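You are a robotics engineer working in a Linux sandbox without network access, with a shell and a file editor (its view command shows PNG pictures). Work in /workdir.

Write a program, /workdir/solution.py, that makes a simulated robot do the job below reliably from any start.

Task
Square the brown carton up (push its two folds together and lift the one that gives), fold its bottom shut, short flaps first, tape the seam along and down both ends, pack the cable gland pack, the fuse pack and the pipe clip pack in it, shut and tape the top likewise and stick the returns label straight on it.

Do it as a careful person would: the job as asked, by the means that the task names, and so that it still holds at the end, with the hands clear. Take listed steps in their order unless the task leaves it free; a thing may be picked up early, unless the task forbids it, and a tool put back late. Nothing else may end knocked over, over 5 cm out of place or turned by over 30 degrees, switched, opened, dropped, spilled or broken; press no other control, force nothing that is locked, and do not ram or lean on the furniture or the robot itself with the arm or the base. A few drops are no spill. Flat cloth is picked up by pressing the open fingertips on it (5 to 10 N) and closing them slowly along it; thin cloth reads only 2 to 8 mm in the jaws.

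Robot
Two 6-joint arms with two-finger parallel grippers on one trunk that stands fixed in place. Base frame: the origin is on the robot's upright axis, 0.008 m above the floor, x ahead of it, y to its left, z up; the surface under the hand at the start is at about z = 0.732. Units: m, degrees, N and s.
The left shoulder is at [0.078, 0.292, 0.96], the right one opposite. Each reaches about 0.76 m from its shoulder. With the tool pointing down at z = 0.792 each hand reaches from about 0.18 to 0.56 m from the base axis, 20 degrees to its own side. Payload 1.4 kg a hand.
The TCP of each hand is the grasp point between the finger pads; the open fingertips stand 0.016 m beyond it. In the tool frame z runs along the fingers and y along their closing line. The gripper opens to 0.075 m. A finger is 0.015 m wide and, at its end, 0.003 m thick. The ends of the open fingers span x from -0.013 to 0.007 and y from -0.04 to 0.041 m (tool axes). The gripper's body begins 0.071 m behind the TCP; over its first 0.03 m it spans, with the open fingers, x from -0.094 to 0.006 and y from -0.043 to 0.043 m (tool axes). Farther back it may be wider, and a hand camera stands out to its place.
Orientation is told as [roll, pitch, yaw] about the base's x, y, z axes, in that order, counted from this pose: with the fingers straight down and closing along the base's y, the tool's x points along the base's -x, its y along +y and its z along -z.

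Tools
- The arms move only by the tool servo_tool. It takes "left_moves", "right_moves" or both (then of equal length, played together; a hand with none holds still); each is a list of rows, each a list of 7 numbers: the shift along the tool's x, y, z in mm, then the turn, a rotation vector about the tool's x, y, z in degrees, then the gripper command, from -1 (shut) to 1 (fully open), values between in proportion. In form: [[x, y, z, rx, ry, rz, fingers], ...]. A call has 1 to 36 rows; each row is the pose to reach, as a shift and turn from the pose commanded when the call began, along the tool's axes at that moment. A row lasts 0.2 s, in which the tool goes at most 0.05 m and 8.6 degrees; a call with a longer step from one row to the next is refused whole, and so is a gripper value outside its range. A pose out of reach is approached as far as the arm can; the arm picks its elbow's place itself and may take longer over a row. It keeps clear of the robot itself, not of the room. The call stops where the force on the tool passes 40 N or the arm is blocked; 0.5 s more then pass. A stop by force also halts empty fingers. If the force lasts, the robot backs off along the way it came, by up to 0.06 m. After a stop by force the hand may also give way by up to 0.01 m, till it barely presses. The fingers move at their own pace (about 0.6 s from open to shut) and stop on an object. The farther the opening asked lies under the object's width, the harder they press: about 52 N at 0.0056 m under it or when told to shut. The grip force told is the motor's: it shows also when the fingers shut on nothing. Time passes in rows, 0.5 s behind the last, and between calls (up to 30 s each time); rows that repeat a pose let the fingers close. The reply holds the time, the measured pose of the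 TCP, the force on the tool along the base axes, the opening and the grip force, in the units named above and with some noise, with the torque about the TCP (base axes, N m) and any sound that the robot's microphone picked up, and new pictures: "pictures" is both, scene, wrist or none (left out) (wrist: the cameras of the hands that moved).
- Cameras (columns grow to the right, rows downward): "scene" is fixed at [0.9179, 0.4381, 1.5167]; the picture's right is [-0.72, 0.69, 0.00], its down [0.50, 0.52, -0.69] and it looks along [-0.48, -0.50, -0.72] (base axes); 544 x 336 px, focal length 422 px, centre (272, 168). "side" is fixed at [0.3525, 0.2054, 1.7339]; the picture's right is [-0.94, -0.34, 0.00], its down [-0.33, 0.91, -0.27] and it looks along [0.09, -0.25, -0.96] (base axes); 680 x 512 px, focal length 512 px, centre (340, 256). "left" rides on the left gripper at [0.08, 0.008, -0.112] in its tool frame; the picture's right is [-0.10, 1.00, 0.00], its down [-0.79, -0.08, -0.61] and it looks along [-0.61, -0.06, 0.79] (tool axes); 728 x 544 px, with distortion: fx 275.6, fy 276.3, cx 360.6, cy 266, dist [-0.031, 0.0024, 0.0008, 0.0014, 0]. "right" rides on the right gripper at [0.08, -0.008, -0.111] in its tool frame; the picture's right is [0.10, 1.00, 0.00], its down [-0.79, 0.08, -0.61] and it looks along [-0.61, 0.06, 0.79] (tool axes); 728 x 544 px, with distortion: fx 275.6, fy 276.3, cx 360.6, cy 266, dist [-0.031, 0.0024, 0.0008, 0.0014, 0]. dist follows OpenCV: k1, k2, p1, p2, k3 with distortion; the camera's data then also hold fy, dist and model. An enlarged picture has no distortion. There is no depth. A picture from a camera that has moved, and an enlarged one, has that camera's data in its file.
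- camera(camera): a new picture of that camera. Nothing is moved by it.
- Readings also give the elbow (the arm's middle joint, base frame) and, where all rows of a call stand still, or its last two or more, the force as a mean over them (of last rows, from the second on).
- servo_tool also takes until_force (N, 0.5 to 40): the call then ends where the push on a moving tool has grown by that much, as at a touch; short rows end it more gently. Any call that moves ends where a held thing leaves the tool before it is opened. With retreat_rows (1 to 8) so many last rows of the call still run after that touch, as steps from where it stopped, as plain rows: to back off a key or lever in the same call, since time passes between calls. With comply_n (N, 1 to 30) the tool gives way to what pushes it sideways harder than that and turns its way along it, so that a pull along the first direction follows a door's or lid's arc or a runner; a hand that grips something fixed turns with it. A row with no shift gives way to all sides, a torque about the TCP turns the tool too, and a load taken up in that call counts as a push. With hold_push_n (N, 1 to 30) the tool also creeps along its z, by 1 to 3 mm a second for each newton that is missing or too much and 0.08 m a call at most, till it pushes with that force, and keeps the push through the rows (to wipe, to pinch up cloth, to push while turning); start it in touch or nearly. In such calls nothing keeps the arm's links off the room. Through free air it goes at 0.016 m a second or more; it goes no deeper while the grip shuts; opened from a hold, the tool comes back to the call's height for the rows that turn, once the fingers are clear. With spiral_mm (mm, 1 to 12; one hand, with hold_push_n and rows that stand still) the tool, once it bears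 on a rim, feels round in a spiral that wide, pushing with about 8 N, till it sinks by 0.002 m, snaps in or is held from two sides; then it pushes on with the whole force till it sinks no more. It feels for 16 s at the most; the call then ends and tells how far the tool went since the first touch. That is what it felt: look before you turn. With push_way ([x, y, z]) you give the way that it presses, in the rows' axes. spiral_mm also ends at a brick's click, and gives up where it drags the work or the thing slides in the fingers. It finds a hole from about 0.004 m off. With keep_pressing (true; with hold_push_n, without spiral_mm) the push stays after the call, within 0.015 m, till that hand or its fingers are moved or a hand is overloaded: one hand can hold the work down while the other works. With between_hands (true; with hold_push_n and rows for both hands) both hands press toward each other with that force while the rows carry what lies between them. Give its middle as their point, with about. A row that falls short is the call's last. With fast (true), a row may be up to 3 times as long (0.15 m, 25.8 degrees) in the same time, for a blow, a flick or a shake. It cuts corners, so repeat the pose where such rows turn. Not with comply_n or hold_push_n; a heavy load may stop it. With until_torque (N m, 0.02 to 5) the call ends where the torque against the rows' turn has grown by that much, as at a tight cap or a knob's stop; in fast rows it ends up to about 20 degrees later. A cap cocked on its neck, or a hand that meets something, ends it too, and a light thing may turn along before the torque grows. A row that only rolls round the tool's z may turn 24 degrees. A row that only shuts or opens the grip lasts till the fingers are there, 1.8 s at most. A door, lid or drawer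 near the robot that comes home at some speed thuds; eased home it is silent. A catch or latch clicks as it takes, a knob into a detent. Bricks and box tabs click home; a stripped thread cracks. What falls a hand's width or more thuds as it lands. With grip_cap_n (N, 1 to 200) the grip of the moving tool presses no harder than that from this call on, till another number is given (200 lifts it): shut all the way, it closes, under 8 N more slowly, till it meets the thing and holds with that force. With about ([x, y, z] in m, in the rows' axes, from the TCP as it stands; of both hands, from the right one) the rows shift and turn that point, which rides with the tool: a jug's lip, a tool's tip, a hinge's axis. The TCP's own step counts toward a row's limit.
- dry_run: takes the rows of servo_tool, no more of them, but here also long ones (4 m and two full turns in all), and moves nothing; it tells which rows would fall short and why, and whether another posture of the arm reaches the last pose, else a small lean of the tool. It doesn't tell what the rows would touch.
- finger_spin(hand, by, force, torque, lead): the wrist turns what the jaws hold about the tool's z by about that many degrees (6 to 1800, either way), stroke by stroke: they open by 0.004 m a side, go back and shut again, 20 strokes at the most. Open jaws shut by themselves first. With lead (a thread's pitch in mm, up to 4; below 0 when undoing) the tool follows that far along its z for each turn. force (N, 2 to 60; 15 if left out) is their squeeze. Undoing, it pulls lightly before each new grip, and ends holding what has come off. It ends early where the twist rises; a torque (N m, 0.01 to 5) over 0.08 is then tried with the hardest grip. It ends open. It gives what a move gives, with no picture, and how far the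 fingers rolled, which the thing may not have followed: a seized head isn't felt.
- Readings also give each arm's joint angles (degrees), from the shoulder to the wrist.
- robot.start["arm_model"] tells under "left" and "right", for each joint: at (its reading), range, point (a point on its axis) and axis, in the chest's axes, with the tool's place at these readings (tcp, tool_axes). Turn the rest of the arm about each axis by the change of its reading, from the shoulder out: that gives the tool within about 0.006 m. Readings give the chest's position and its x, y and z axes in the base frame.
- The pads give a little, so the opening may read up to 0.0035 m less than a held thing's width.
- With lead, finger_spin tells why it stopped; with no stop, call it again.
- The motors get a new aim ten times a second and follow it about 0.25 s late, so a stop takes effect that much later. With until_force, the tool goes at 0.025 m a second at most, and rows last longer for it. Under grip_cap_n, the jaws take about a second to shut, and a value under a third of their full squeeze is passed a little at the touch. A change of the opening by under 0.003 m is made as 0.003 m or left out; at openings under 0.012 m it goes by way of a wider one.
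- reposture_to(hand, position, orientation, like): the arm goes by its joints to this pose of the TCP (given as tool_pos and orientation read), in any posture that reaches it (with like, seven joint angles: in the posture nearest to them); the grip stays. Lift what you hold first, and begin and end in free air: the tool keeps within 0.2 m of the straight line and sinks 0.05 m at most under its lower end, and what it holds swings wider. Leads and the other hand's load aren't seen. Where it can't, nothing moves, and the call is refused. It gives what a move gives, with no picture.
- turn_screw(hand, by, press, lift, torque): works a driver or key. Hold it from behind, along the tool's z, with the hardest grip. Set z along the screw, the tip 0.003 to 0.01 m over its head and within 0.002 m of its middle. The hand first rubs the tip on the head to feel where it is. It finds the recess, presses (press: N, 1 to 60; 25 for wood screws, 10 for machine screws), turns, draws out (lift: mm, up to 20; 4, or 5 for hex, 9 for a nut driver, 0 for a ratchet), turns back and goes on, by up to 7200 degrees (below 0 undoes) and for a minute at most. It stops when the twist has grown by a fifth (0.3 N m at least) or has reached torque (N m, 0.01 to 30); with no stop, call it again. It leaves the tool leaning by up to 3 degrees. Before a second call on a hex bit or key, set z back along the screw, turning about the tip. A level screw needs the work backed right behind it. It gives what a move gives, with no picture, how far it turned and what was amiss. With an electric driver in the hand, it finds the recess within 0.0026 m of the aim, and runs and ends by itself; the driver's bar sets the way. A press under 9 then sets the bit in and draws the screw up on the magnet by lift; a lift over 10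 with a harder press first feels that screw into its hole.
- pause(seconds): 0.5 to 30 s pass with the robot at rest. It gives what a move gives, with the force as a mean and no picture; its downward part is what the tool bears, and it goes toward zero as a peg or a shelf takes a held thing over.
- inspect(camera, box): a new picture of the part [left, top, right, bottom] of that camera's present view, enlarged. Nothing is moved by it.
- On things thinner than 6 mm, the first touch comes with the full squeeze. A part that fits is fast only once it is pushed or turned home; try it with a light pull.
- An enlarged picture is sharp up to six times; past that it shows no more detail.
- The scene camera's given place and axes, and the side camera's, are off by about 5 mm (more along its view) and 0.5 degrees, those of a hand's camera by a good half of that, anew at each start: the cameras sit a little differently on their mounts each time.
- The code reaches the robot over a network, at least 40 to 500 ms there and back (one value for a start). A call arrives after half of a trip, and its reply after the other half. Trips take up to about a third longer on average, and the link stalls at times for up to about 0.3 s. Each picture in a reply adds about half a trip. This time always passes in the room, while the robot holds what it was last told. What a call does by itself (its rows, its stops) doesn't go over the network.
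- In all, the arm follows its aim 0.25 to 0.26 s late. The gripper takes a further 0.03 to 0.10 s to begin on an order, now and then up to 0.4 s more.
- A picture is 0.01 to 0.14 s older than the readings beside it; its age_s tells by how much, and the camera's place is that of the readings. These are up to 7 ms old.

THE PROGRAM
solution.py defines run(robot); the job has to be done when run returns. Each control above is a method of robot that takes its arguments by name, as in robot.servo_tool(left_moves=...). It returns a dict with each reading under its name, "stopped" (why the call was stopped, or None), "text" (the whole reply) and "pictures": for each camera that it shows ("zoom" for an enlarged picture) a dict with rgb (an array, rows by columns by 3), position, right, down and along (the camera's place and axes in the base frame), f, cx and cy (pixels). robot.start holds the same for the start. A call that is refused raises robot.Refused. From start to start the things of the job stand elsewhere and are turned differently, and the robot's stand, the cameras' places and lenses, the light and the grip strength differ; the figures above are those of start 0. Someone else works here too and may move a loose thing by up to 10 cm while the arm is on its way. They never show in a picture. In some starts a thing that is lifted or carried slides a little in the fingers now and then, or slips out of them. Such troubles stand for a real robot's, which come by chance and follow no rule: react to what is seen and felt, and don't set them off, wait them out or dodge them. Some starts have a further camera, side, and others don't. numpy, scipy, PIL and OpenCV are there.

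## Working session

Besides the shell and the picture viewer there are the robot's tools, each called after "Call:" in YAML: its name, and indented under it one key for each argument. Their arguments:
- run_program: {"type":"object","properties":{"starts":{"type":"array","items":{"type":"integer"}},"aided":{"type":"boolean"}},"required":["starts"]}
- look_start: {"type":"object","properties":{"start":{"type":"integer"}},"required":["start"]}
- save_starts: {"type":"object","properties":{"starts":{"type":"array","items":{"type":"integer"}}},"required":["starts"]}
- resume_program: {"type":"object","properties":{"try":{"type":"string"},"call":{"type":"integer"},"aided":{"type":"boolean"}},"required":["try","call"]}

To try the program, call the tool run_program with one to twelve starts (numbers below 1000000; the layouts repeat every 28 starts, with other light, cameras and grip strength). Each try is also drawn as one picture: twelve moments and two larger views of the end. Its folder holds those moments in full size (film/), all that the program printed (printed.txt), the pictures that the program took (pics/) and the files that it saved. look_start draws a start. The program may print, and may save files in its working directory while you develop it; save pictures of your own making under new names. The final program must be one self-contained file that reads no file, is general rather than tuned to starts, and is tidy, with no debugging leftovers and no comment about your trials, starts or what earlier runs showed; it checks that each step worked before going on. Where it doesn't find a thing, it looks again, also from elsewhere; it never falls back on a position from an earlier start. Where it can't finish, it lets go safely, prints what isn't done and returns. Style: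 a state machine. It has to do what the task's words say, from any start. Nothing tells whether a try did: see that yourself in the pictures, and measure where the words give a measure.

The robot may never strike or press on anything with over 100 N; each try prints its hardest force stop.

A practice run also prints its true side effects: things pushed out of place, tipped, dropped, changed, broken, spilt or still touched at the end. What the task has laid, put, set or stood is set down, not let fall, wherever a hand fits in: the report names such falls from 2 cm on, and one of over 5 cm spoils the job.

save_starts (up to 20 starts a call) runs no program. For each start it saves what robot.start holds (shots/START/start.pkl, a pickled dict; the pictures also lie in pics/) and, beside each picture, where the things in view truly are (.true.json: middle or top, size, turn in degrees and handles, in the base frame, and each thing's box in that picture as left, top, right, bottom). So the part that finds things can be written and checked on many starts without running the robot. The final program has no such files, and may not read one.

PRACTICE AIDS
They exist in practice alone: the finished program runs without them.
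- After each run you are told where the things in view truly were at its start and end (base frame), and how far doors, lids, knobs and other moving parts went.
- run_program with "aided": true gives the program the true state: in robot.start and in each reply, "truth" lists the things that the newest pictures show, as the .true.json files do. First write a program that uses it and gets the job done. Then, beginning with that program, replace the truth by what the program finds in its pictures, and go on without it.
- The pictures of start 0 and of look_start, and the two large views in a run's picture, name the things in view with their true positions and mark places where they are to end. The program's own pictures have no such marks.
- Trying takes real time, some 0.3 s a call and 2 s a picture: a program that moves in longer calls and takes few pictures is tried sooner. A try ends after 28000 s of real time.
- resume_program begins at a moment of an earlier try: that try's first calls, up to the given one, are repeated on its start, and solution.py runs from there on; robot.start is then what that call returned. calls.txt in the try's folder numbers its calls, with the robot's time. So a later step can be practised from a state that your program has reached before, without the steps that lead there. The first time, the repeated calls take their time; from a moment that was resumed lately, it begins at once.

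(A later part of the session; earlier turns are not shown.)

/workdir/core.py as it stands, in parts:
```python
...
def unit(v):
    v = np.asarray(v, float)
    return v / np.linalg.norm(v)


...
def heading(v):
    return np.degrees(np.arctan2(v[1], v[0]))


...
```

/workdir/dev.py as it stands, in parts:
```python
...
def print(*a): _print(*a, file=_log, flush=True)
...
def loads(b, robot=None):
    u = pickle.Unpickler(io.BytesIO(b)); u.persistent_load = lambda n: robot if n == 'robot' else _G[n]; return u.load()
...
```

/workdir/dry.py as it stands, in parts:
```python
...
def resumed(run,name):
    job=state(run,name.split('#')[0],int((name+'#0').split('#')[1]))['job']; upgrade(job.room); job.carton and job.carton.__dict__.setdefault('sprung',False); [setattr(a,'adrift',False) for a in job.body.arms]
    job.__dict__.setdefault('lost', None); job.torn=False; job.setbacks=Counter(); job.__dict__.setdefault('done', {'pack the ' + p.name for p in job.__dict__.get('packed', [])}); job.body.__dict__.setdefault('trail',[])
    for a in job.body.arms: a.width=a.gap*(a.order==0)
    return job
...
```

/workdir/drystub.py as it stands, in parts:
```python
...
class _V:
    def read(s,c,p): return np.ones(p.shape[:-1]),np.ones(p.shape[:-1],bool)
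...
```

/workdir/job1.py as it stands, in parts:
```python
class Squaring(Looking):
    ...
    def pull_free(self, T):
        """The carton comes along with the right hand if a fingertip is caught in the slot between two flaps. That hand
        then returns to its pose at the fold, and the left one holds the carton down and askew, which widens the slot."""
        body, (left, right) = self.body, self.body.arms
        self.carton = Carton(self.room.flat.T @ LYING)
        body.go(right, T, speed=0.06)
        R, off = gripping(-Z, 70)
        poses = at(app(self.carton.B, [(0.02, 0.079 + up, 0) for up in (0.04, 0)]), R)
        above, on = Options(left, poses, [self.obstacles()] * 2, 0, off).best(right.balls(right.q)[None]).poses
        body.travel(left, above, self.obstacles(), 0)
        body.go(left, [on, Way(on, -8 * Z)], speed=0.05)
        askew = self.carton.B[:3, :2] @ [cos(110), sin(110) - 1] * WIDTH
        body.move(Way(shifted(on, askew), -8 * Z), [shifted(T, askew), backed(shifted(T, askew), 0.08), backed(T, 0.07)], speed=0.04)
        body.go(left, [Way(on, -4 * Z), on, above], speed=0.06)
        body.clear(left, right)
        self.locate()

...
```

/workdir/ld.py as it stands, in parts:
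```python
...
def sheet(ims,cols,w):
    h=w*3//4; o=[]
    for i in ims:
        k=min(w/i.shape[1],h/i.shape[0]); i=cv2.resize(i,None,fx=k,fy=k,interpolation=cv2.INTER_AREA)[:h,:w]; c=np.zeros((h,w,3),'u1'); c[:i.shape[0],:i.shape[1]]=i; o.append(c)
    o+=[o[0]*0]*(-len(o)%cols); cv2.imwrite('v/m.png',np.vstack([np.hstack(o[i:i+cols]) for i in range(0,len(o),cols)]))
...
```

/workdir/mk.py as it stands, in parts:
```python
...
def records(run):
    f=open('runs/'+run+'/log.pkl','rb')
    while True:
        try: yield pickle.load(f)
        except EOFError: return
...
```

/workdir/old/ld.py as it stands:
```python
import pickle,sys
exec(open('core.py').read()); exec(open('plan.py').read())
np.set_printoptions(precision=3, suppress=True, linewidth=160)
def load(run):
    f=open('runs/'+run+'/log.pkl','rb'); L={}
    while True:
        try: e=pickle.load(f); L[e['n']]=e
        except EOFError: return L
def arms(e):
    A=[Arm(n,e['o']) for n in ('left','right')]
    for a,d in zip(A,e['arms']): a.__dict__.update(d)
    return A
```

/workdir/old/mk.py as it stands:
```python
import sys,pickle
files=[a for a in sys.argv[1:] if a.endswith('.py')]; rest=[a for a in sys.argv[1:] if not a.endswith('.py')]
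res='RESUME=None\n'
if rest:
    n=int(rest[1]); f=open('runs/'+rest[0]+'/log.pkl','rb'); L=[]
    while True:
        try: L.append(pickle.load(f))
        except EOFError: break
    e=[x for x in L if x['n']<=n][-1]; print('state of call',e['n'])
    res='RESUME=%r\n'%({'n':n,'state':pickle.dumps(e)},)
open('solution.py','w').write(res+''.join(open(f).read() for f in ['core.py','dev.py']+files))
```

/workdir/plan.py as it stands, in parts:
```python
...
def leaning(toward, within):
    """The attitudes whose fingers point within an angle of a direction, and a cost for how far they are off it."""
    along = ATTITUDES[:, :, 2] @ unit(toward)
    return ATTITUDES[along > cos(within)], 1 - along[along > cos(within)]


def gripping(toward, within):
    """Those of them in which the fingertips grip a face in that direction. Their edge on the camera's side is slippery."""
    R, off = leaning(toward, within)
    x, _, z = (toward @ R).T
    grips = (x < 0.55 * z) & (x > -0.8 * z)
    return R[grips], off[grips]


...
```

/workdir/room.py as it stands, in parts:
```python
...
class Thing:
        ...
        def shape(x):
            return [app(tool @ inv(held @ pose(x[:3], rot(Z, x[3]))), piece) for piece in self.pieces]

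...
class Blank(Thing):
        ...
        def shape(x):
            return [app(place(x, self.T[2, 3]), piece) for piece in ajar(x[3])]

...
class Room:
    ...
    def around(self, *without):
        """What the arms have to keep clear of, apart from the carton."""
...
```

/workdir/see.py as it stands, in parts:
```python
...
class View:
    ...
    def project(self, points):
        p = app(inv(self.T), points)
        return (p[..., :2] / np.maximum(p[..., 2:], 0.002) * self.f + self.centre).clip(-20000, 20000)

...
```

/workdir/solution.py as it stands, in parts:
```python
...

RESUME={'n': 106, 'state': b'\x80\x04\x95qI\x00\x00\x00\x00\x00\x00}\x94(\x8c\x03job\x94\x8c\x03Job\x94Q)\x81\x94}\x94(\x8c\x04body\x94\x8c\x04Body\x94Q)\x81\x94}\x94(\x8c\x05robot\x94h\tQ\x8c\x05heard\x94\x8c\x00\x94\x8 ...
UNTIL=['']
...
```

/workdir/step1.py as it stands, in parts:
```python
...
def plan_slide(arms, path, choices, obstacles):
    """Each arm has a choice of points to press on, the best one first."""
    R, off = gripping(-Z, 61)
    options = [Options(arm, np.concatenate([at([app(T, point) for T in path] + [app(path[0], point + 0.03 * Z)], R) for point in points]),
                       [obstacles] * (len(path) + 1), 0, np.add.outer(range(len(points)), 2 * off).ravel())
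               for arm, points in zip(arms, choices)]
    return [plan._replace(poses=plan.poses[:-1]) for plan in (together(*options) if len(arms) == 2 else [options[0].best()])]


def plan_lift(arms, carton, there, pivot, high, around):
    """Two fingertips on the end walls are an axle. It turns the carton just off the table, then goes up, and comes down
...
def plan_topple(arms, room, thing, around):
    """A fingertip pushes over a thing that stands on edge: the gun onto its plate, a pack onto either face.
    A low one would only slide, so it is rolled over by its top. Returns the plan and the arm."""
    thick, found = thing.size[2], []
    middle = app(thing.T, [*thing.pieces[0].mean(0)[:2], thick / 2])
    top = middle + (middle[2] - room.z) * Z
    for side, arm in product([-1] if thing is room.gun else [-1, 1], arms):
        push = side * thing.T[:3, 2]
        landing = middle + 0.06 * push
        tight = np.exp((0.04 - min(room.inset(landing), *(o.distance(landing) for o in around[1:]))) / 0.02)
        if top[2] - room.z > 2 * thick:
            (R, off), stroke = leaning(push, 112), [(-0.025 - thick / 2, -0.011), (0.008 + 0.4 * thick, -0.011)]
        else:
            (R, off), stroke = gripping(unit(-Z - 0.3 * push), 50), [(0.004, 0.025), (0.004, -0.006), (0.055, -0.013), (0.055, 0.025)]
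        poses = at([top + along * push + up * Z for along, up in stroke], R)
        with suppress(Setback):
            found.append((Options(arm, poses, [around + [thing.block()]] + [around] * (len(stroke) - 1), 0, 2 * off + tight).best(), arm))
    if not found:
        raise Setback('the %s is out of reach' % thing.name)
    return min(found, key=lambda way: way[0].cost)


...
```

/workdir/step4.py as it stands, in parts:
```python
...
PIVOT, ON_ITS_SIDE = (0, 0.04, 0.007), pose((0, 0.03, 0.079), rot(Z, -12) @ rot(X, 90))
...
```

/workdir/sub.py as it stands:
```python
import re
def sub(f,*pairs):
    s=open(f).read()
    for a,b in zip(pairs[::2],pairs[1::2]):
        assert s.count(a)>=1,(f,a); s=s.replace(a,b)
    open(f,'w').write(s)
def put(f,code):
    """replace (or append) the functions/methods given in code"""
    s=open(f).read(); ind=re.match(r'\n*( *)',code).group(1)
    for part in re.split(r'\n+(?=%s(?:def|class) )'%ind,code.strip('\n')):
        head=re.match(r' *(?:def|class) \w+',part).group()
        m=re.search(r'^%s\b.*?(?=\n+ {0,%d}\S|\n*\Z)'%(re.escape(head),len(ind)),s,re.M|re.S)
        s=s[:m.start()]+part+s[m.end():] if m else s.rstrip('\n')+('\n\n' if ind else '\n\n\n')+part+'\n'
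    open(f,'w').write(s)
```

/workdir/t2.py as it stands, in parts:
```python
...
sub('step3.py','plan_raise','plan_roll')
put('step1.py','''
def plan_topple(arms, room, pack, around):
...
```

```bash
cd /workdir && grep "^#" runs/162_start447/log.txt | cut -c1-170; cat step3.py job3.py
```

```text
# 35 52 finger 16 pack 4
# 28 55 finger 18 pack 11
# 25 46 finger 19 pack 3
# 28 50 finger 19 pack 4
# 0 56 finger 16 pack 13
# 0 53 finger 17 pack 11
# 0 46 finger 20 pack 7
# 0 43 finger 19 pack 13
# 16 40 finger 21 pack 15
# 16 43 finger 21 pack 14
# 16 46 finger 19 pack 2
# 33 41 finger 23 pack 0
# 26 37 finger 21 pack 14
# -20 43 finger 21 pack 18
# -30 50 finger 17 pack 3
# -30 40 an arm has fallen short
# 22 62 finger 17 pack 9


# ---------------------------------------------------------------- the tape gun

ON_WALL, ON_TOP = 0.1255, 0.064                             # the roller's axis in the carton's frame
LEG, SEAM = (0.006, 0.023, 0.041), np.linspace(0.104, -0.101, 12)     # where it presses the tape on
RUBS = ((0, 0.002, 4.5), (0, 0.003, 5.5), (3, 0.002, 5.5), (-6, 0.002, 5.5), (9, 0, 7), (-12, 0, 7), (6, 0.005, 8))


def gun_hold(tilt, facing, back=0.0):
    return pose([-0.085 - back, -0.02, 0.02 + back / 10], aim(sin(tilt) * X - cos(tilt) * Z, y=-facing * Y))


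WORKING_HOLD = gun_hold(20, 1)


def moving_holds(up=1):
    """Ways to take the gun by its handle as it lies hub up or down. Taken with the jaws askew, it rights itself between them."""
    grips = ([(tilt, -1, 0) for tilt in range(10, 61, 10)] + [(0, -1, 0.015), (50, -1, 0.04), (60, -1, 0.04)] * int(up > 0)
             + [(tilt, 1, 0) for tilt in range(-30, 61, 10)])
    ways = [(*grip, roll) for grip in grips for roll in (-28, -16, -8, 0, 8, 16, 28)]
    held = np.array([shifted(gun_hold(*grip), max(0, 0.025 * sin(abs(roll)) - 0.005) * Z) for *grip, roll in ways])
    cost = [((tilt - 15) / 40) ** 2 + (roll / 10) ** 2 + 45 * back + 1.5 * (facing + 1) for tilt, facing, back, roll in ways]
    posture = pose() if up > 0 else shifted(turned(pose(), WORKING_HOLD[:3, 3], X, 180), [-0.035, 0, 0.007])
    return Holds(posture @ [turned(T, T[:3, 3], X, way[-1]) for T, way in zip(held, ways)], posture @ held, np.array(cost))


def gun_at(B, x, z, pitch):
    """The gun with its roller at a place in the plane of the seam and its handle leading to the left."""
    return B @ at(x * X + z * Z, aim(-Y, x=cos(45 - pitch) * X - sin(45 - pitch) * Z), ROLLER)[0]


def gun_spots(room, work, step, yaws):
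    """Places beside the carton where the gun could lie, and a cost for how tight they are."""
    spots = places(np.arange(0.26, 0.62, step), np.arange(-0.68, -0.3, step), yaws, room.z)
    around = room.around(room.gun) + [Block(work, (0.3, 0.2, 0.5))]
    outline = np.vstack([disc(0.055, (0, 0.009, 0.02)), ROLLER, HANDLE])
    inset = np.array([room.inset(app(T, [(0, 0, 0), ROLLER, (-0.1, -0.02, 0)])).min() for T in spots])
    cost = (np.exp((0.03 - spacing(spots, outline, around[1:])) / 0.02) + np.exp((0.03 - inset) / 0.015)
            + np.exp((-0.55 - app(inv(room.edge), spots[:, :3, 3])[:, 1]) / 0.02))
    return spots, cost, around


def plan_park(arm, room, work):
    """A plan to lay the gun beside the carton, turned so that the arm can take it in the working hold."""
    spots, cost, around = gun_spots(room, work, 0.02, range(10, 91, 10))
    cost = rate_holds(arm, spots @ WORKING_HOLD, around, GUN.gap, cost + np.exp((20 - arm.leeway(spots @ WORKING_HOLD)) / 8))
    best = np.argsort(cost)[:150]
    return plan_carry(arm, room.gun, moving_holds(), spots[best], around, cost[best])


def gun_balls(arm, gun, B, stations):
    """The balls of the arm with the gun at some stations of its run, and those of the arm alone."""
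    poses = np.array([gun_at(B, *station) @ WORKING_HOLD for station in stations])
    balls = gun.burden(copy(arm), WORKING_HOLD).balls(ik(arm.sign, poses)[0], GUN.width)
    first, bare = 2 * len(FINGER_BALLS) + len(HAND_BALLS), balls.copy()
    bare[:, first:first + len(GUN.balls)] = bare[:, :1]
    return np.reshape([balls, bare], (2, -1, 4))


def plan_steady(arms, gun, B, around, wary):
    """A left fingertip holds the carton down while the roller presses on its left end. The nearer to the middle, the
    less the carton turns, but the robot also keeps the arms apart as they are commanded, for which `wary` adds to the
    margin. Returns the pose and the force."""
    R, off = gripping(-Z, 51)
    spots = np.array([(x, y, 0.0525) for x in (-0.09, -0.07, -0.05, -0.03) for y in (0.03, 0.045, 0.06)])
    poses, cost = at(app(B, spots), R).reshape(-1, 4, 4), np.add.outer(2 * off, 25 * spots[:, 1] - 15 * spots[:, 0]).ravel()
    other = gun_balls(arms[1], gun, B, [(-0.133, 0.042, 5), (-ON_WALL, LEG[0], 5)])
    for force, margin in ((17, 0.018 + wary), (13, 0.014 + wary), (11, 0.004 + wary), (8, 0.004)):
        with suppress(Setback):
            options = Options(arms[0], np.stack([poses, arms[0].pressing(poses, -force * Z)], 1),
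                              [around + carton_blocks(B, SHUT), []], 0, cost, 1000)
            return options.best(other + [[[0, 0, 0, 0.004]], [[0, 0, 0, margin]]]).poses[0], force
    raise Setback('there is no room to hold the carton')


def plan_cut(arm, gun, B, around, other):
    """The gun is drawn on from the end of its run, to wherever there is room."""
    ways = [(y, z, pitch) for y in (-1, -0.5, 0) for z in (0, 0.5) for pitch in (5, -10, -25)]
    poses = [[shifted(gun_at(B, -ON_WALL, LEG[0], pitch), 0.135 * B[:3, :3] @ unit([-1, y, z])) @ gun.held] for y, z, pitch in ways]
    return Options(arm, poses, [around], arm.gap, np.array([z - y / 2 for y, z, _ in ways])).best(other.balls(other.q)[None])


def plan_return(arm, gun, home, around):
    steps = places((-0.028, -0.014, 0, 0.014), (-0.014, 0, 0.014), (-18, -9, 0, 9), 0)
    spots = home @ pose(gun.middle) @ steps @ pose(-gun.middle)
    cost = [np.dot(apart(T, pose()), [60, 0.08]) for T in steps] + np.exp((0.04 - spacing(spots, GUN.balls[:, :3], around[1:])) / 0.01)
    return plan_carry(arm, gun, moving_holds(), spots, around, cost)


def plan_roll(arm, room, work):
    """A plan to turn the gun from its hub onto its roll and roller, with room to be pushed over from there."""
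    spots, cost, around = gun_spots(room, work, 0.04, range(-80, 41, 20))
    cost += np.exp(((spots @ WORKING_HOLD)[:, 0, 3] - 0.5) / 0.05)
    on_edge = shifted(turned(pose(), rot(Z, -51) @ (0.059 * Y), rot(Z, -51) @ X, -92), 0.004 * Z)
    best = np.argsort(cost)[:300]
    return plan_carry(arm, room.gun, moving_holds(-1), spots[best] @ on_edge, around, cost[best])


class Taping(Folding):
    """Taping the seam of whichever end is up."""

    def turn_gun(self):
        """The wrist cannot take the gun in the working hold as it lies, so it is first laid down turned."""
        gun = self.room.gun
        self.park = self.fetch(self.right, gun, lambda: plan_park(self.right, self.room, self.work))
        self.home = gun.T if self.home is None else self.home
        self.put(self.right, gun, self.park)
        return self.fold_short_flaps

    def take_gun(self):
        gun, holds = self.room.gun, Holds(WORKING_HOLD[None], WORKING_HOLD[None], 0)

        def planner():
            return plan_carry(self.right, gun, holds, gun.T[None], self.obstacles(gun))

        self.centre((1, 3))
        try:
            planner()
        except Setback:
            self.turn_gun()
        self.fetch(self.right, gun, planner)
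        return self.cover

    def cover(self):
        """The left hand shuts both long flaps and stays on them."""
        body, arm, gun, B = self.body, self.left, self.room.gun, self.locate((1, 3))
        R = plan_cover(arm, B, self.room.around(), gun_balls(self.right, gun, B, [(SEAM[2], ON_TOP, -35)])[:1]).poses[0, :3, :3]
        body.travel(arm, shifted(covering(B, R, 45).T, 0.05 * Z), self.obstacles(), OPEN)
        if self.moved():
            return self.cover
        body.go(arm, covering(B, R, 40), speed=0.08)
        body.settle(arm, tries=1)
        force = 0
        for angle in (52, 60, 68, 76, 84, 90):
            body.go(arm, covering(B, R, angle, force + 2.5), speed=0.06, rest=1)
            force = min(20, arm.resistance(-Z))
        body.go(arm, covering(B, R, 90, 24), speed=0.06, rest=1)
        if not -0.035 < arm.error()[2] < 0.004:
            raise Setback('the long flaps do not shut')
        self.carton.upper = SHUT
        self.glimpse()
        return self.start_tape

    def roll(self, stations, pitch, force=0.0, toward=None):
        """Leads the roller through stations (x, z) of the carton's frame, pressing toward a direction of that frame.
        If the left hand is on the carton it pushes against that. Returns whether tape was heard to come off the roll."""
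        B, (left, right), heard = self.carton.B, self.body.arms, ''
        normals = [] if toward is None else [B[:3, :3] @ toward]
        push = force * sum(normals, 0 * Z)
        brace = Way(left.goal, [*(-0.7 * push[:2]), left.force[2]]) if left.force.any() else None
        for x, z in stations:
            right.correct(normals)
            self.body.move(brace, Way(gun_at(B, x, z, pitch) @ self.room.gun.held, push), speed=0.03)
            heard += self.body.heard
            if right.gap < 0.01:
                self.check_hold(right, self.room.gun)
            if np.linalg.norm(right.error()) > 0.025:
                raise Setback('the roller is off the seam')
        self.torn |= 'snap' in heard
        return 'rip' in heard

    def stick(self, stations, pitch, toward):
        """Rolls the tape on. Where none comes off the roll, the gun is swung a little to either side and pressed harder."""
        gun, missed, ahead = self.room.gun, 0, unit(np.subtract(stations[1], stations[0]))

        def swing(station, angle):
            eased = self.roll([station], pitch, 0, toward)
            gun.held = gun.held @ pose(R=rot(Y, angle))
            gun.burden(self.right, gun.held)
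            return self.roll([station], pitch, 0, toward) or eased

        for station in stations:
            for angle, lead, force in RUBS:
                if angle and swing(station, angle) or self.roll([station + lead * ahead], pitch, force, toward):
                    missed = 0
                    break
            else:
                missed += 1
            if missed > 1:
                raise Setback('the tape does not stick')

    def start_tape(self):
        """Tapes up the right end and as far along the seam as the left hand leaves room. The roller tells if the carton gives way."""
        self.body.travel(self.right, gun_at(self.carton.B, 0.16, LEG[0], -35) @ self.room.gun.held, self.obstacles())
        self.check_hold(self.right, self.room.gun)
        foot, self.torn = LEG[0] - 0.003, False
        self.roll([(0.14, foot), (0.134, foot)], -35)
        self.stick([(ON_WALL, z) for z in (foot, *LEG[1:])], -35, -X)
        self.roll([(ON_WALL, 0.043)], -35, 3, -X)
        self.carton.B = self.carton.B @ pose(min(0, self.right.error() @ self.carton.B[:3, 0] + 0.004) * X)
        self.roll([(ON_WALL, 0.05)], -35, 1.5, -X)
        self.roll([(0.128, 0.06), (0.127, 0.069), (0.118, 0.072), (0.102, 0.069)], -35)
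        self.stick([(x, ON_TOP) for x in SEAM[:3]], -35, -Z)
        self.withdraw(self.left)
        return self.finish_tape

    def finish_tape(self):
        """Tapes the rest of the seam and down the left end, and draws the gun away until the tape parts."""
        body, (left, right), gun, B = self.body, self.body.arms, self.room.gun, self.locate()
        self.stick([(x, ON_TOP) for x in SEAM[3:]], -18, -Z)
        self.roll([(-0.103, ON_TOP)], -18, 3, -Z)
        self.roll([(-0.108, ON_TOP)], -18, 1.5, -Z)
        self.roll([(-0.114, 0.07)], -12)
        self.roll([(-0.126, 0.069)], -4)
        self.roll([(-0.133, 0.06), (-0.133, 0.042)], 5)
        steady, force = plan_steady(body.arms, gun, B, self.room.around(), 0.008 * self.setbacks['finish_tape'])
        body.travel(left, backed(steady, 0.03), self.obstacles(), 0)
        body.go(left, [steady, Way(steady, -force / 2 * Z), Way(steady, -force * Z)], speed=0.04)
        begun = self.roll([(-ON_WALL, LEG[2])], 5, 2, X)
        self.stick([(-ON_WALL, z) for z in LEG[1 if begun else 2::-1]], 5, X)
        self.roll([(-ON_WALL, LEG[0]), (-0.135, LEG[0])], 5)
        self.withdraw(left)
        self.roll([(-0.15, LEG[0])], 5)
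        body.go(right, plan_cut(right, gun, B, self.obstacles(), left).poses[-1], speed=0.04)
        if 'snap' not in body.heard:
            raise Setback('the tape has not parted')
        if self.torn and self.setbacks['finish_tape'] < 2:
            raise Setback('the tape has torn on the way')
        self.done.add('tape the ' + self.carton.upper_end())
        return self.park_gun

    def park_gun(self):
        if self.room.gun.held is not None:
            self.put(self.right, self.room.gun, self.park)
        return self.return_gun if self.carton.upper_end() == 'top' else self.turn_over

    def return_gun(self):
        gun = self.room.gun
        self.put(self.right, gun, self.fetch(self.right, gun, lambda: plan_return(self.right, gun, self.home, self.obstacles(gun))))
        distance, angle = apart(*(T @ pose(gun.middle) for T in (gun.T, self.home)))
        if distance > 0.04 or angle > 25:
            return self.return_gun
        self.done.add('put the tape gun back')
        return self.take_label
```

```bash
cd /workdir && sed -n 1,5p job4.py; cat step4.py | head -12; cat > x5.py <<'E'
import sys; sys.argv=sys.argv[:1]
exec(open('dry.py').read())
for run in ('158_start432','157_start422','144_start105','148_start416','158_start429'):
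    job=resumed(run,'turn'); there=job.work@ON_ITS_SIDE
    got=[]; old=together
    def together(a,b): got.append(b); return old(a,b)
    path,plans=plan_lift(job.body.arms,job.carton,there,PIVOT,job.room.z+0.187,job.room.around()); together=old
    o=got[0]; print(run,end=': ')
    for k in np.argsort(o.cost)[:9]:
        t=[]
        for T in (path[0],path[-1]):
            x,y,z=-T[:3,0]@o.poses[k,0,:3,:3]; t.append('%.0f/%.0f'%(np.degrees(np.arctan2(x,z)),np.degrees(np.arctan2(y,z))))
        print('>'.join(t),'%.1f'%o.cost[k],end='; ')
    print()
E
python3 x5.py
```

```text
class Packing(Taping):
    """Turning the carton over and filling it."""



# ---------------------------------------------------------------- turning the carton over and packing it

PIVOT, ON_ITS_SIDE = (0, 0.04, 0.007), pose((0, 0.03, 0.079), rot(Z, -12) @ rot(X, 90))
FLOOR = -0.045
Berth = namedtuple('Berth', 'across lean height')
BERTHS = {'cable gland pack': Berth(0.039, 20, 0), 'pipe clip pack': Berth(-0.034, -10, 0), 'fuse pack': Berth(0.004, 0, 0.039)}


def packing_holds(pack):
    return pack_holds(pack, (-50, -40, -30), pack.size[0] / 2 - 0.022)
158_start432: 33/53>13/41 1.2; 15/56>0/42 1.5; 23/-59>31/-45 1.7; 40/56>16/49 1.7; -9/-52>8/-40 1.9; 31/61>7/49 1.9; 24/58>-1/49 2.0; 38/53>20/38 2.1; 11/-52>19/-38 2.1; 
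157_start422: 32/53>13/41 1.2; 26/-54>24/-38 1.2; 15/55>0/42 1.5; 11/-52>19/-38 1.6; 7/-55>13/-41 1.6; 27/-50>29/-34 1.7; 24/-58>31/-45 1.7; 29/60>7/49 1.9; -8/-52>8/-40 2.1; 
144_start105: 30/52>13/41 1.1; 13/54>0/42 1.3; 25/-57>31/-45 1.5; 27/59>7/49 1.6; 37/55>16/49 1.9; -8/54>-13/41 1.9; 20/57>-1/49 2.0; -6/-51>8/-40 2.1; 12/-51>19/-38 2.3; 
148_start416: 27/-56>24/-38 1.4; 35/55>13/41 1.4; 17/57>0/42 1.7; 6/-57>13/-41 1.8; 22/-60>31/-45 1.9; 33/62>7/49 2.0; 10/-54>19/-38 2.0; 20/-63>25/-46 2.3; -11/-54>8/-40 2.4; 
158_start429: 34/54>13/41 1.3; 17/57>0/42 1.7; 23/-59>31/-45 2.0; 32/61>7/49 2.1; -6/57>-13/41 2.5; -10/-53>8/-40 2.7; 10/-53>19/-38 2.9; 20/-62>25/-46 3.1; 8/63>-10/49 3.2; 
```

```bash
cd /workdir && cat > e.py <<'E'
from sub import *
sub('plan.py','''def gripping(toward, within):
    """Those of them in which the fingertips grip a face in that direction. Their edge on the camera's side is slippery."""
    R, off = leaning(toward, within)
    x, _, z = (toward @ R).T
    grips = (x < 0.55 * z) & (x > -0.8 * z)
''','''def gripping(toward, within, firmly=False):
    """Those of them in which the fingertips grip a face in that direction. Their edge on the camera's side is slippery,
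    and the bevels on their backs do not grip firmly."""
    R, off = leaning(toward, within)
    x, y, z = (toward @ R).T
    on_bevel = np.abs(heading((z, np.abs(y))) - 49) < 7
    grips = (x < 0.55 * z) & (x > -0.8 * z) & ~(on_bevel & firmly)
''')
sub('step1.py','gripping(-Z, 61)','gripping(-Z, 71, True)','gripping(unit(-Z - 0.3 * push), 50), [','gripping(unit(-Z - 0.3 * push), 50, True), [')
sub('job1.py','gripping(-Z, 70)','gripping(-Z, 70, True)')
E
python3 e.py; ./da all; ./lg 158_426 615 660 | head -70
```

```text
0 ;1 ;2 ;3 ;4 ;5 ;6 ;7 ;8 st0:6.3 ;9 ;10 ;11 ;12 ;13 ;14 ;15 ;16 ;17 st0:3.0 ;18 ;19 ;20 ;21 ;22 ;23 ;24 ;25 ;26 ;27 slide1 ;31 ;55 slide1 ;57 ;66 ;69 st0:3.6 asidep2;71 st0:4.5 ;90 st0:5.0 st1:3.4;290 ;294 ;304 st0:3.2 ;
~ 615 carton 0.8204334365325078 2 tape 0.00 396,-141,797 y-45.8 c93 90,90,90,90
= 615 start_tape 962s wall 88 bbf=90 btf=90 fbf=90 ftf=90 lbf=90 ltf=90 rtf=90 @402,-138,794 y-45 t90
  616 travel r 508,-257,802 e -0,-1,-1 F 1,0,-1 g 22
~ 617 hold ('0,0,-0', '0,0,0', '527,-276,952') ('527,-276,952', 91)
  618 roll l 345,-87,838 e -9,10,-15 F 0,0,-24 g 44 | r 495,-241,801 e 1,1,1 F 1,0,-1 g 22
  619 roll l 345,-87,838 e -9,10,-15 F 0,0,-24 g 44 | r 489,-238,798 e -1,-1,-1 F 1,0,-1 g 22
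  620 roll l 347,-87,839 e -7,10,-14 F 2,-2,-23 g 44 | r 481,-229,805 e -3,3,3 F -2,4,-3 g 22
  621 roll l 347,-88,839 e -7,10,-14 F 2,-2,-24 g 44 | r 481,-229,819 e -3,2,-3 F -4,3,1 g 22
  622 roll l 348,-89,840 e -6,9,-13 F 3,-3,-24 g 44 | r 481,-228,823 e -3,4,-0 F -4,4,-0 g 22
  623 roll l 346,-87,839 e -8,10,-15 F 0,0,-23 g 44 | r 486,-232,823 e 2,-1,3 F 1,1,-1 g 22
  624 roll l 346,-87,839 e -8,10,-15 F 0,0,-23 g 44 | r 483,-234,818 e -1,-2,-2 F 1,1,-2 g 22
  625 roll l 348,-89,841 e -6,8,-13 F 3,-3,-24 g 44 | r 479,-230,819 e -5,1,-3 F -3,4,-1 g 22
  626 roll l 346,-87,838 e -8,10,-15 F 0,0,-23 g 44 | r 487,-233,819 e 3,-2,-1 F 0,0,-0 g 22
  627 roll l 346,-87,838 e -8,10,-15 F 0,0,-23 g 44 | r 486,-230,822 e 3,1,2 F -0,-0,1 g 22
  628 roll l 347,-89,840 e -7,9,-13 F 3,-3,-24 g 44 | r 482,-227,822 e -2,5,-0 F -5,3,1 g 22
  629 roll l 346,-88,839 e -8,10,-14 F 0,0,-24 g 44 | r 484,-233,821 e 0,-2,1 F 1,0,-1 g 22
  630 roll l 346,-88,839 e -8,10,-14 F 0,0,-23 g 44 | r 484,-234,819 e -0,-3,-1 F 1,0,-2 g 22
  631 roll l 349,-90,842 e -5,8,-12 F 3,-3,-24 g 44 | r 481,-227,820 e -3,4,0 F -4,5,-2 g 22
  632 roll l 346,-88,840 e -8,10,-14 F 0,0,-24 g 44 | r 487,-230,821 e 3,1,1 F -0,-0,0 g 22
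  633 roll l 345,-87,837 e -9,10,-16 F -0,1,-23 g 44 | r 485,-231,821 e 1,0,2 F -1,-1,2 g 22
  634 roll l 349,-90,842 e -5,8,-11 F 4,-4,-24 g 44 | r 479,-226,820 e -4,5,-0 F -6,4,2 g 22
  635 roll l 345,-87,836 e -9,10,-17 F 0,0,-23 g 44 | r 485,-234,818 e 1,-2,-2 F 0,0,-1 g 22
  636 roll l 345,-87,837 e -9,10,-16 F 0,0,-23 g 44 | r 484,-233,820 e -0,-2,0 F 1,0,-1 g 22
  637 roll l 349,-91,843 e -5,7,-10 F 4,-4,-24 g 44 | r 477,-228,824 e -6,3,-1 F -5,6,-1 g 22
  638 roll l 347,-88,840 e -7,10,-13 F 2,-2,-24 g 44 | r 481,-229,837 e -3,3,-3 F -4,3,1 g 22
  639 roll l 347,-89,840 e -7,9,-13 F 3,-3,-24 g 44 | r 481,-227,840 e -3,4,-1 F -5,3,1 g 22
  640 roll l 346,-87,838 e -8,10,-16 F 0,0,-23 g 44 | r 488,-231,846 e 4,1,8 F 0,0,-1 g 22
  641 roll l 346,-87,838 e -8,10,-16 F 0,0,-23 g 44 | r 483,-233,834 e -1,-2,-3 F 0,0,-1 g 22
  642 roll l 347,-89,841 e -7,9,-13 F 3,-3,-24 g 44 | r 480,-227,841 e -3,4,1 F -4,4,1 g 22
  643 roll l 346,-87,839 e -8,10,-14 F 0,0,-24 g 44 | r 486,-231,838 e 2,1,0 F 1,0,-2 g 22
  644 roll l 345,-87,839 e -9,10,-15 F 0,0,-24 g 44 | r 485,-232,839 e 1,-0,1 F -0,-0,1 g 22
  645 roll l 347,-89,840 e -7,8,-13 F 3,-3,-24 g 44 | r 481,-227,839 e -3,4,-0 F -5,3,3 g 22
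  646 roll l 345,-88,839 e -9,10,-14 F 0,0,-24 g 44 | r 485,-233,838 e 1,-2,-0 F 0,0,-0 g 22
  647 roll l 345,-88,839 e -9,10,-15 F 0,0,-23 g 44 | r 484,-233,838 e 0,-1,0 F 1,0,-2 g 22
  648 roll l 349,-90,842 e -5,8,-11 F 4,-3,-24 g 44 | r 482,-220,844 e -2,11,6 F -4,4,-3 g 22
  649 roll l 346,-87,838 e -8,11,-15 F -0,0,-23 g 44 | r 486,-238,835 e 2,-7,-2 F 1,0,-1 g 22
  650 roll l 345,-87,838 e -9,10,-16 F 0,0,-23 g 44 | r 485,-230,838 e 1,1,-0 F -1,-1,2 g 22
  651 roll l 349,-90,842 e -5,7,-12 F 3,-3,-24 g 44 | r 479,-227,838 e -5,5,-0 F -6,4,2 g 22
  652 roll l 345,-87,839 e -9,10,-15 F 0,0,-24 g 44 | r 487,-235,839 e 3,-4,1 F 1,1,-2 g 22
  653 roll l 345,-87,839 e -9,10,-15 F 0,0,-24 g 44 | r 483,-232,836 e -1,-1,-2 F 1,1,-3 g 22
  654 roll l 349,-91,843 e -5,6,-10 F 4,-4,-24 g 44 | r 462,-193,855 e -22,38,12 F -3,3,-4 g 22
!SETBACK 654 the roller is off the seam ['start_tape:2443', 'stick:2429', 'roll:2413']
start_tape: the roller is off the seam
  655 come_away l 351,-94,848 e -3,4,-5 F 1,-1,-1 g 44 | r 488,-230,854 e 4,1,11 F 1,0,-1 g 22
  656 retrace l 351,-94,848 e -3,4,-5 F 1,-1,-1 g 44 | r 488,-231,854 e 4,1,11 F 1,0,-1 g 22
!SOUND 657 ['snap']
  657 retrace l 351,-94,848 e -3,4,-5 F 1,-1,-1 g 44 | r 487,-231,843 e 3,0,5 F 1,0,-2 g 22
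  658 retrace l 351,-94,848 e -3,4,-5 F 1,-1,-1 g 44 | r 501,-216,843 e 3,1,5 F -1,-1,2 g 22
  659 retrace l 351,-94,848 e -3,4,-5 F 1,-1,-1 g 44 | r 501,-216,843 e 3,1,5 F -1,-1,2 g 22
  660 retrace l 351,-94,848 e -3,4,-5 F 1,-1,-1 g 44 | r 501,-216,843 e 3,1,5 F -1,-1,2 g 22
```

```bash
cd /workdir && cat rips; ./rips 158; grep -a -n "SOUND\|^= \|^~" runs/158_start426/log.txt | awk '$2>=612 && $2<=800' | cut -d: -f2- | cut -c1-90 | tr '\n' ';' | sed "s/!SOUND //g; s/\['rip'\]/r/g"
```

```text
#!/usr/bin/env python3
"""rips RUN_start..: one letter a roll call: R rip, . none"""
import sys,re
import glob
for a in [d[5:].replace('_start','_') for x in sys.argv[1:] for d in sorted(glob.glob('runs/'+x.replace('_','_start')+'*'))]:
    o=''
    for l in open('runs/%s/log.txt'%a.replace('_','_start')):
        w=l.split()
        if l[0]=='=' and 'tape' in w[2]: o+=' %s%s:'%(w[2][0],w[1])
        elif 'snap' in l: o+='<snap%s>'%w[1]
        elif l[0]=='!' and ('tape' in l): o+='!'
        elif len(w)>1 and w[1]=='roll': o+='R' if w[-1]=='rip' else '.'
        elif w and w[-1]=='rip': o+='(r%s)'%w[0]
    print(a,o)
158_426  s281:..RRR......R.......R.R f308:RR.RRRRRRR........R.................R...<snap355> s615:..R................R................R!<snap657> s740:..R......R.R........................RR f782:.R.R.RRRRRRR......RRR...<snap814>
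158_427  s315:..RRR......RR.R f334:R.RRRRRRRR......RRR...<snap364> s627:..RRR......RRR f645:RRRRRRRRR.......RRR...<snap675>
158_428  s259:..RRR......RRR f277:RRRRRRRRR......RRR...<snap306> s562:..RRR......R.R.R f582:RRRRRRRRR.......RRR...<snap612>
158_429  s256:..RRR......R.RR f275:RRRRRRRRR.......RRR...<snap305> s559:..RRR......R.RR f578:RRRRRRRRR.......RRR...<snap608>
158_430  s277:..RRR......R.RR f296:R.RRRR.RRRR.......RRR...<snap328> s583:..RRR......RR.R f602:RRRRRRRRR.......RRR...<snap632>
158_431  s237:..RRR......R.RR f256:RRRRRRRRR.......RRR...<snap286> s562:..RRR......R.RR f581:RRRRRRRRR.......RRR...<snap611>
158_432  s254:..RRR......RR................. f288:RRRRRRRRR.......R.................R...<snap334> s623:..RRR......R.RR f643:RR.................RRRRRR......RRR...<snap688>
158_447 
~ 615 carton 0.8204334365325078 2 tape 0.00 396,-141,797 y-45.8 c93 90,90,90,90 # wall 88 ;= 615 start_tape 962s wall 88 bbf=90 btf=90 fbf=90 ftf=90 lbf=90 ltf=90 rtf=90 @402,-138,7;~ 617 hold ('0,0,-0', '0,0,0', '527,-276,952') ('527,-276,952', 91);657 ['snap'];~ 704 hold ('-0,0,-0', '0,0,0', '256,-466,800') ('258,-463,798', 1);~ 712 tape gun True 3 share 0.92 ('283,-444', 40) ('259,-467,770', 41.0);= 712 take_gun 1132s wall 88 bbf=90 btf=90 ltf=90 rtf=90 @402,-139,794 y-45 t90;~ 715 carton 0.7591522157996147 3 tape 0.30 397,-143,797 y-45.5 c92 90,89,90,91 # wall 88 ;~ 723 hold ('-0,0,-2', '0,0,0', '260,-468,794') ('261,-466,792', 1);= 723 cover 1143s wall 88 bbf=90 btf=90 lbf=90 ltf=90 rtf=90 @402,-139,794 y-45 t90;~ 726 carton 0.7664092664092664 3 tape 0.30 397,-143,797 y-45.5 c92 90,89,90,91 # wall 88 ;~ 730 carton 0.7995337995337995 3 tape 0.00 398,-141,797 y-45.5 c92 90,89,90,91 # wall 88 ;~ 740 carton 0.7645161290322581 2 tape 0.00 397,-142,797 y-45.7 c92 90,90,90,90 # wall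 88 ;= 740 start_tape 1168s wall 88 bbf=90 btf=90 fbf=90 ftf=90 lbf=90 ltf=90 rtf=90 @402,-139,;~ 742 hold ('0,0,-0', '0,0,0', '528,-275,951') ('527,-275,951', 91);= 782 finish_tape 1265s wall 88 bbf=90 btf=90 fbf=90 ftf=90 ltf=90 rtf=90 @402,-139,794 y-;~ 785 carton 0.7526881720430108 3 tape 0.28 397,-143,797 y-45.6 c92 90,90,90,90 # wall 88 ;
```

View /workdir/runs/158_start426/film.png

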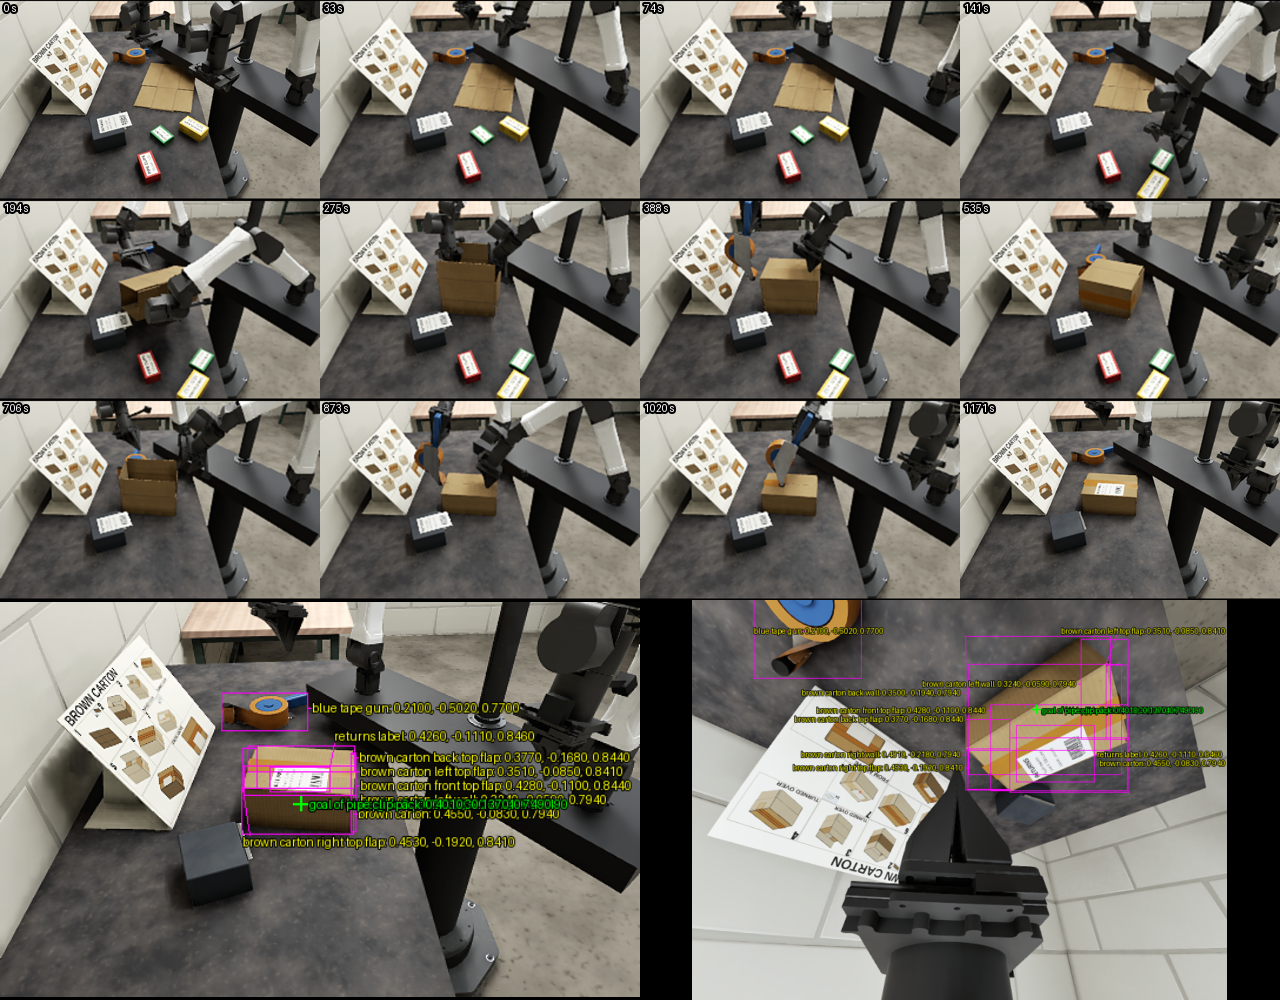

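```bash
cd /workdir && cat > x5.py <<'E'
exec(open('ld.py').read())
ims=[]
for run,ns in (('158_start426',(362,893)),('158_start432',(341,772))):
    V=[(n,loads(b)) for k,n,b in mk.records(run) if k=='view' and any(m-9<=n<=m+14 for m in ns)]
    for n,e in V:
        v=e['view']; t=e['truth']['brown carton inside']; c=np.array([*t.get('centre',t.get('top'))[:2],0.8])
        p=v.project(c[None])[0]; d=np.linalg.norm(v.T[:3,3]-c); r=int(0.16*v.f/d) if hasattr(v,'f') else 200
        h,w=v.rgb.shape[:2]
        if r>110 and r*.6<p[0]<w-r*.6 and r*.4<p[1]<h-r*.4:
            im=v.rgb.clip(0,255).astype('u1')[max(0,int(p[1])-r):int(p[1])+r,max(0,int(p[0])-r):int(p[0])+r,::-1].copy(); cv2.putText(im,run[-3:]+' %d'%n,(5,25),0,.8,(0,0,255),2); ims.append(im)
print(len(ims)); sheet(ims[:16],4,380)
E
python3 x5.py
```

```text
Traceback (most recent call last):
  File "/workdir/x5.py", line 7, in <module>
    p=v.project(c[None])[0]; d=np.linalg.norm(v.T[:3,3]-c); r=int(0.16*v.f/d) if hasattr(v,'f') else 200
                                                              ~~~^^^^^^^^^^^^
TypeError: only length-1 arrays can be converted to Python scalars
```

View /workdir/v/m.png

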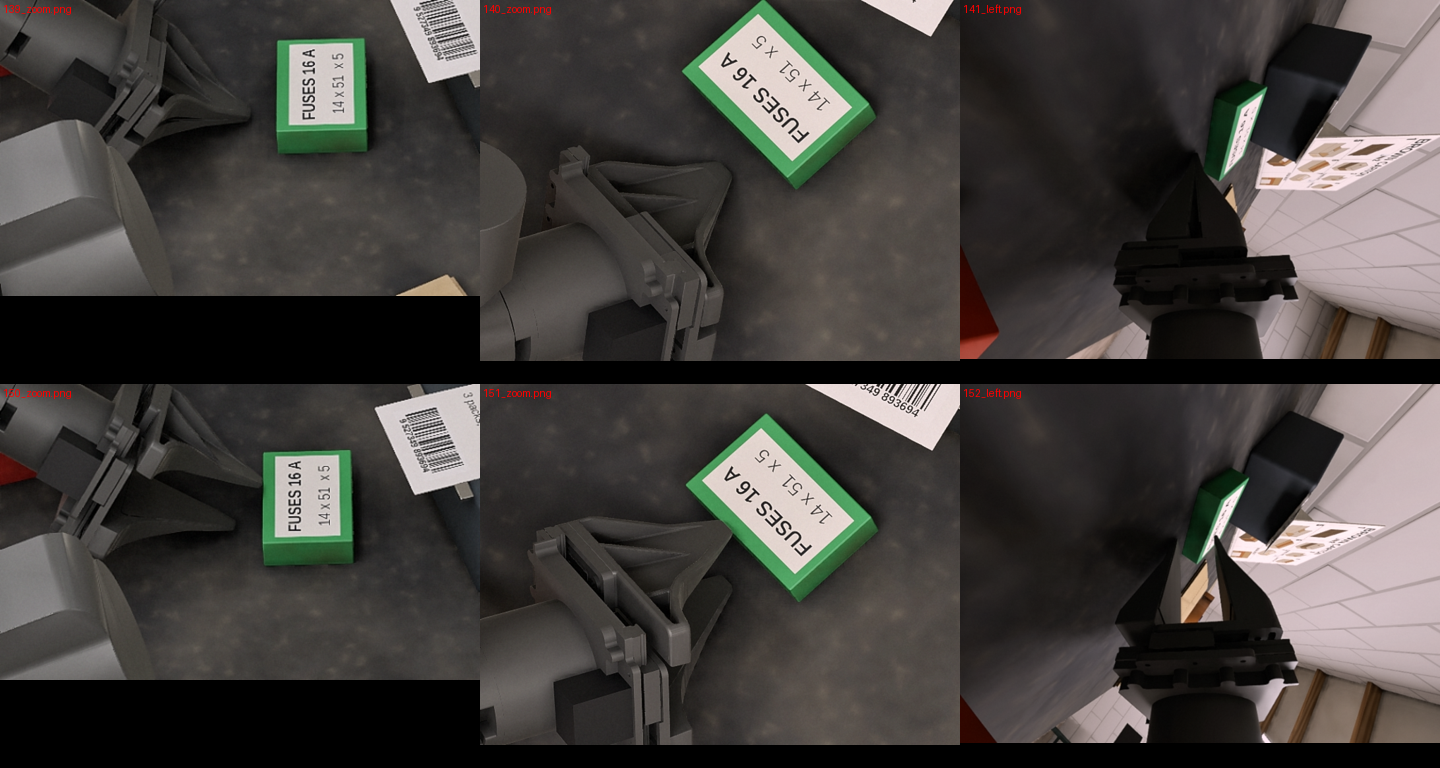

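```bash
cd /workdir && sed -i 's/0.16\*v.f\/d/0.16*v.f[0]\/d/' x5.py && python3 x5.py
```

```text
16
```

View /workdir/v/m.png

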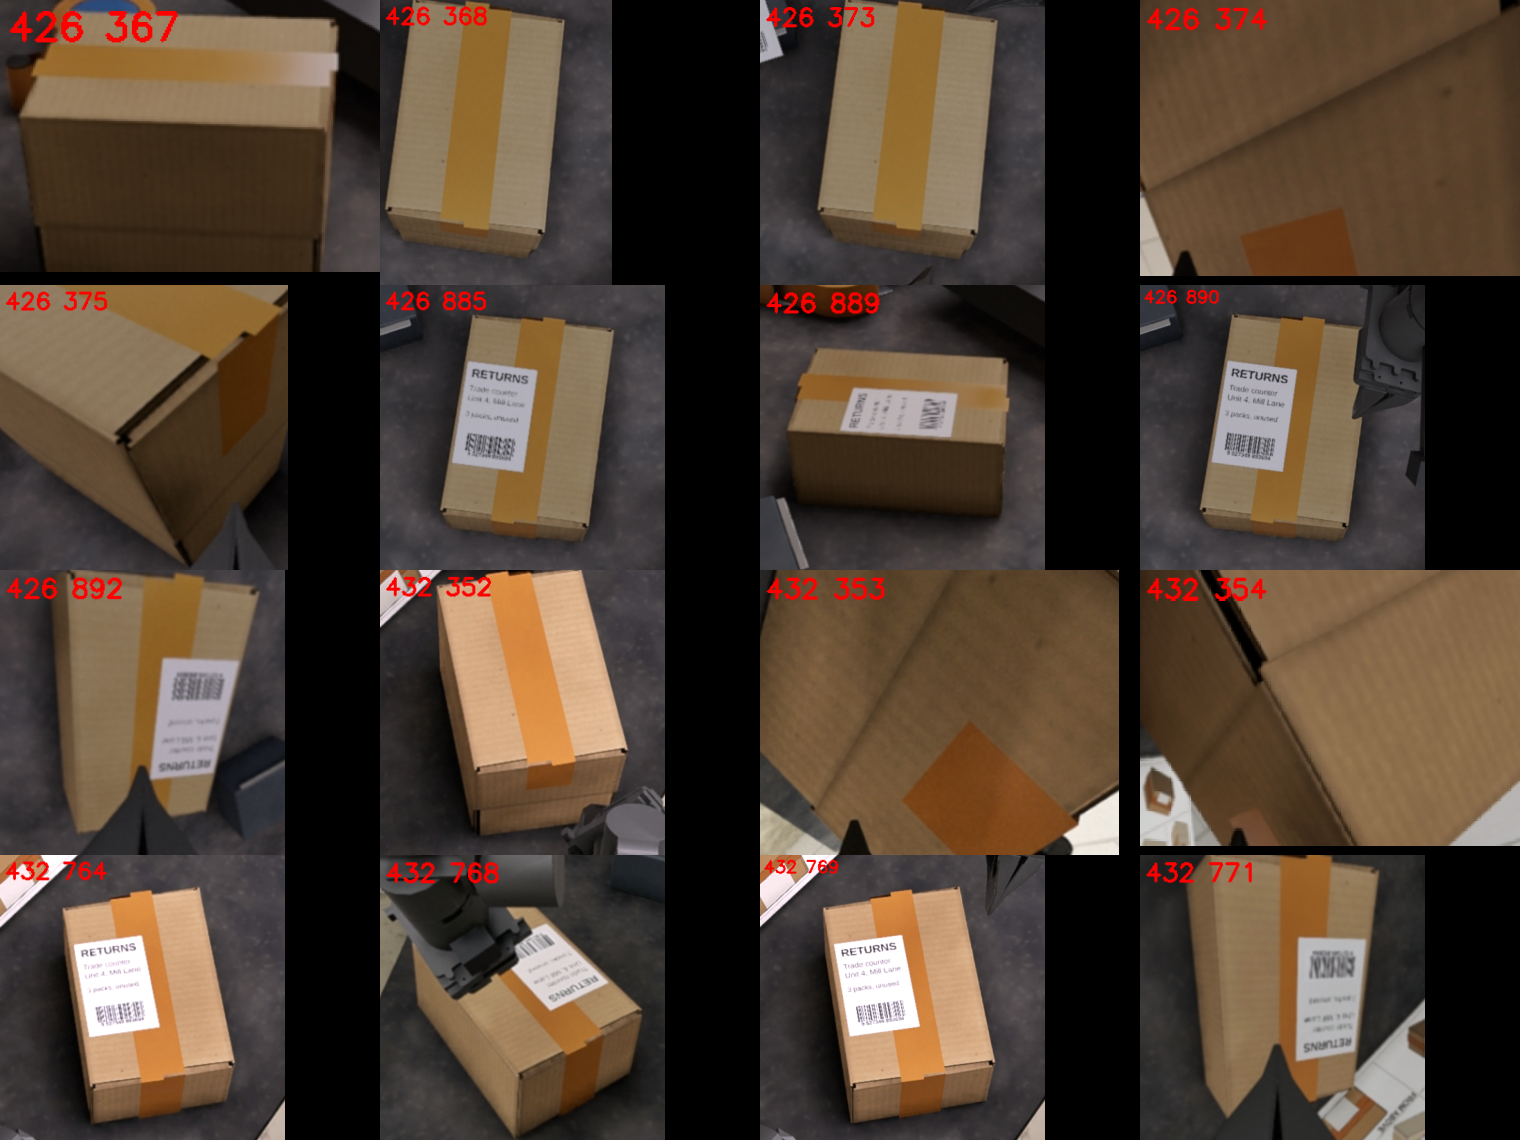

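```bash
cd /workdir && python3 mk.py
```

```text
(no output)
```

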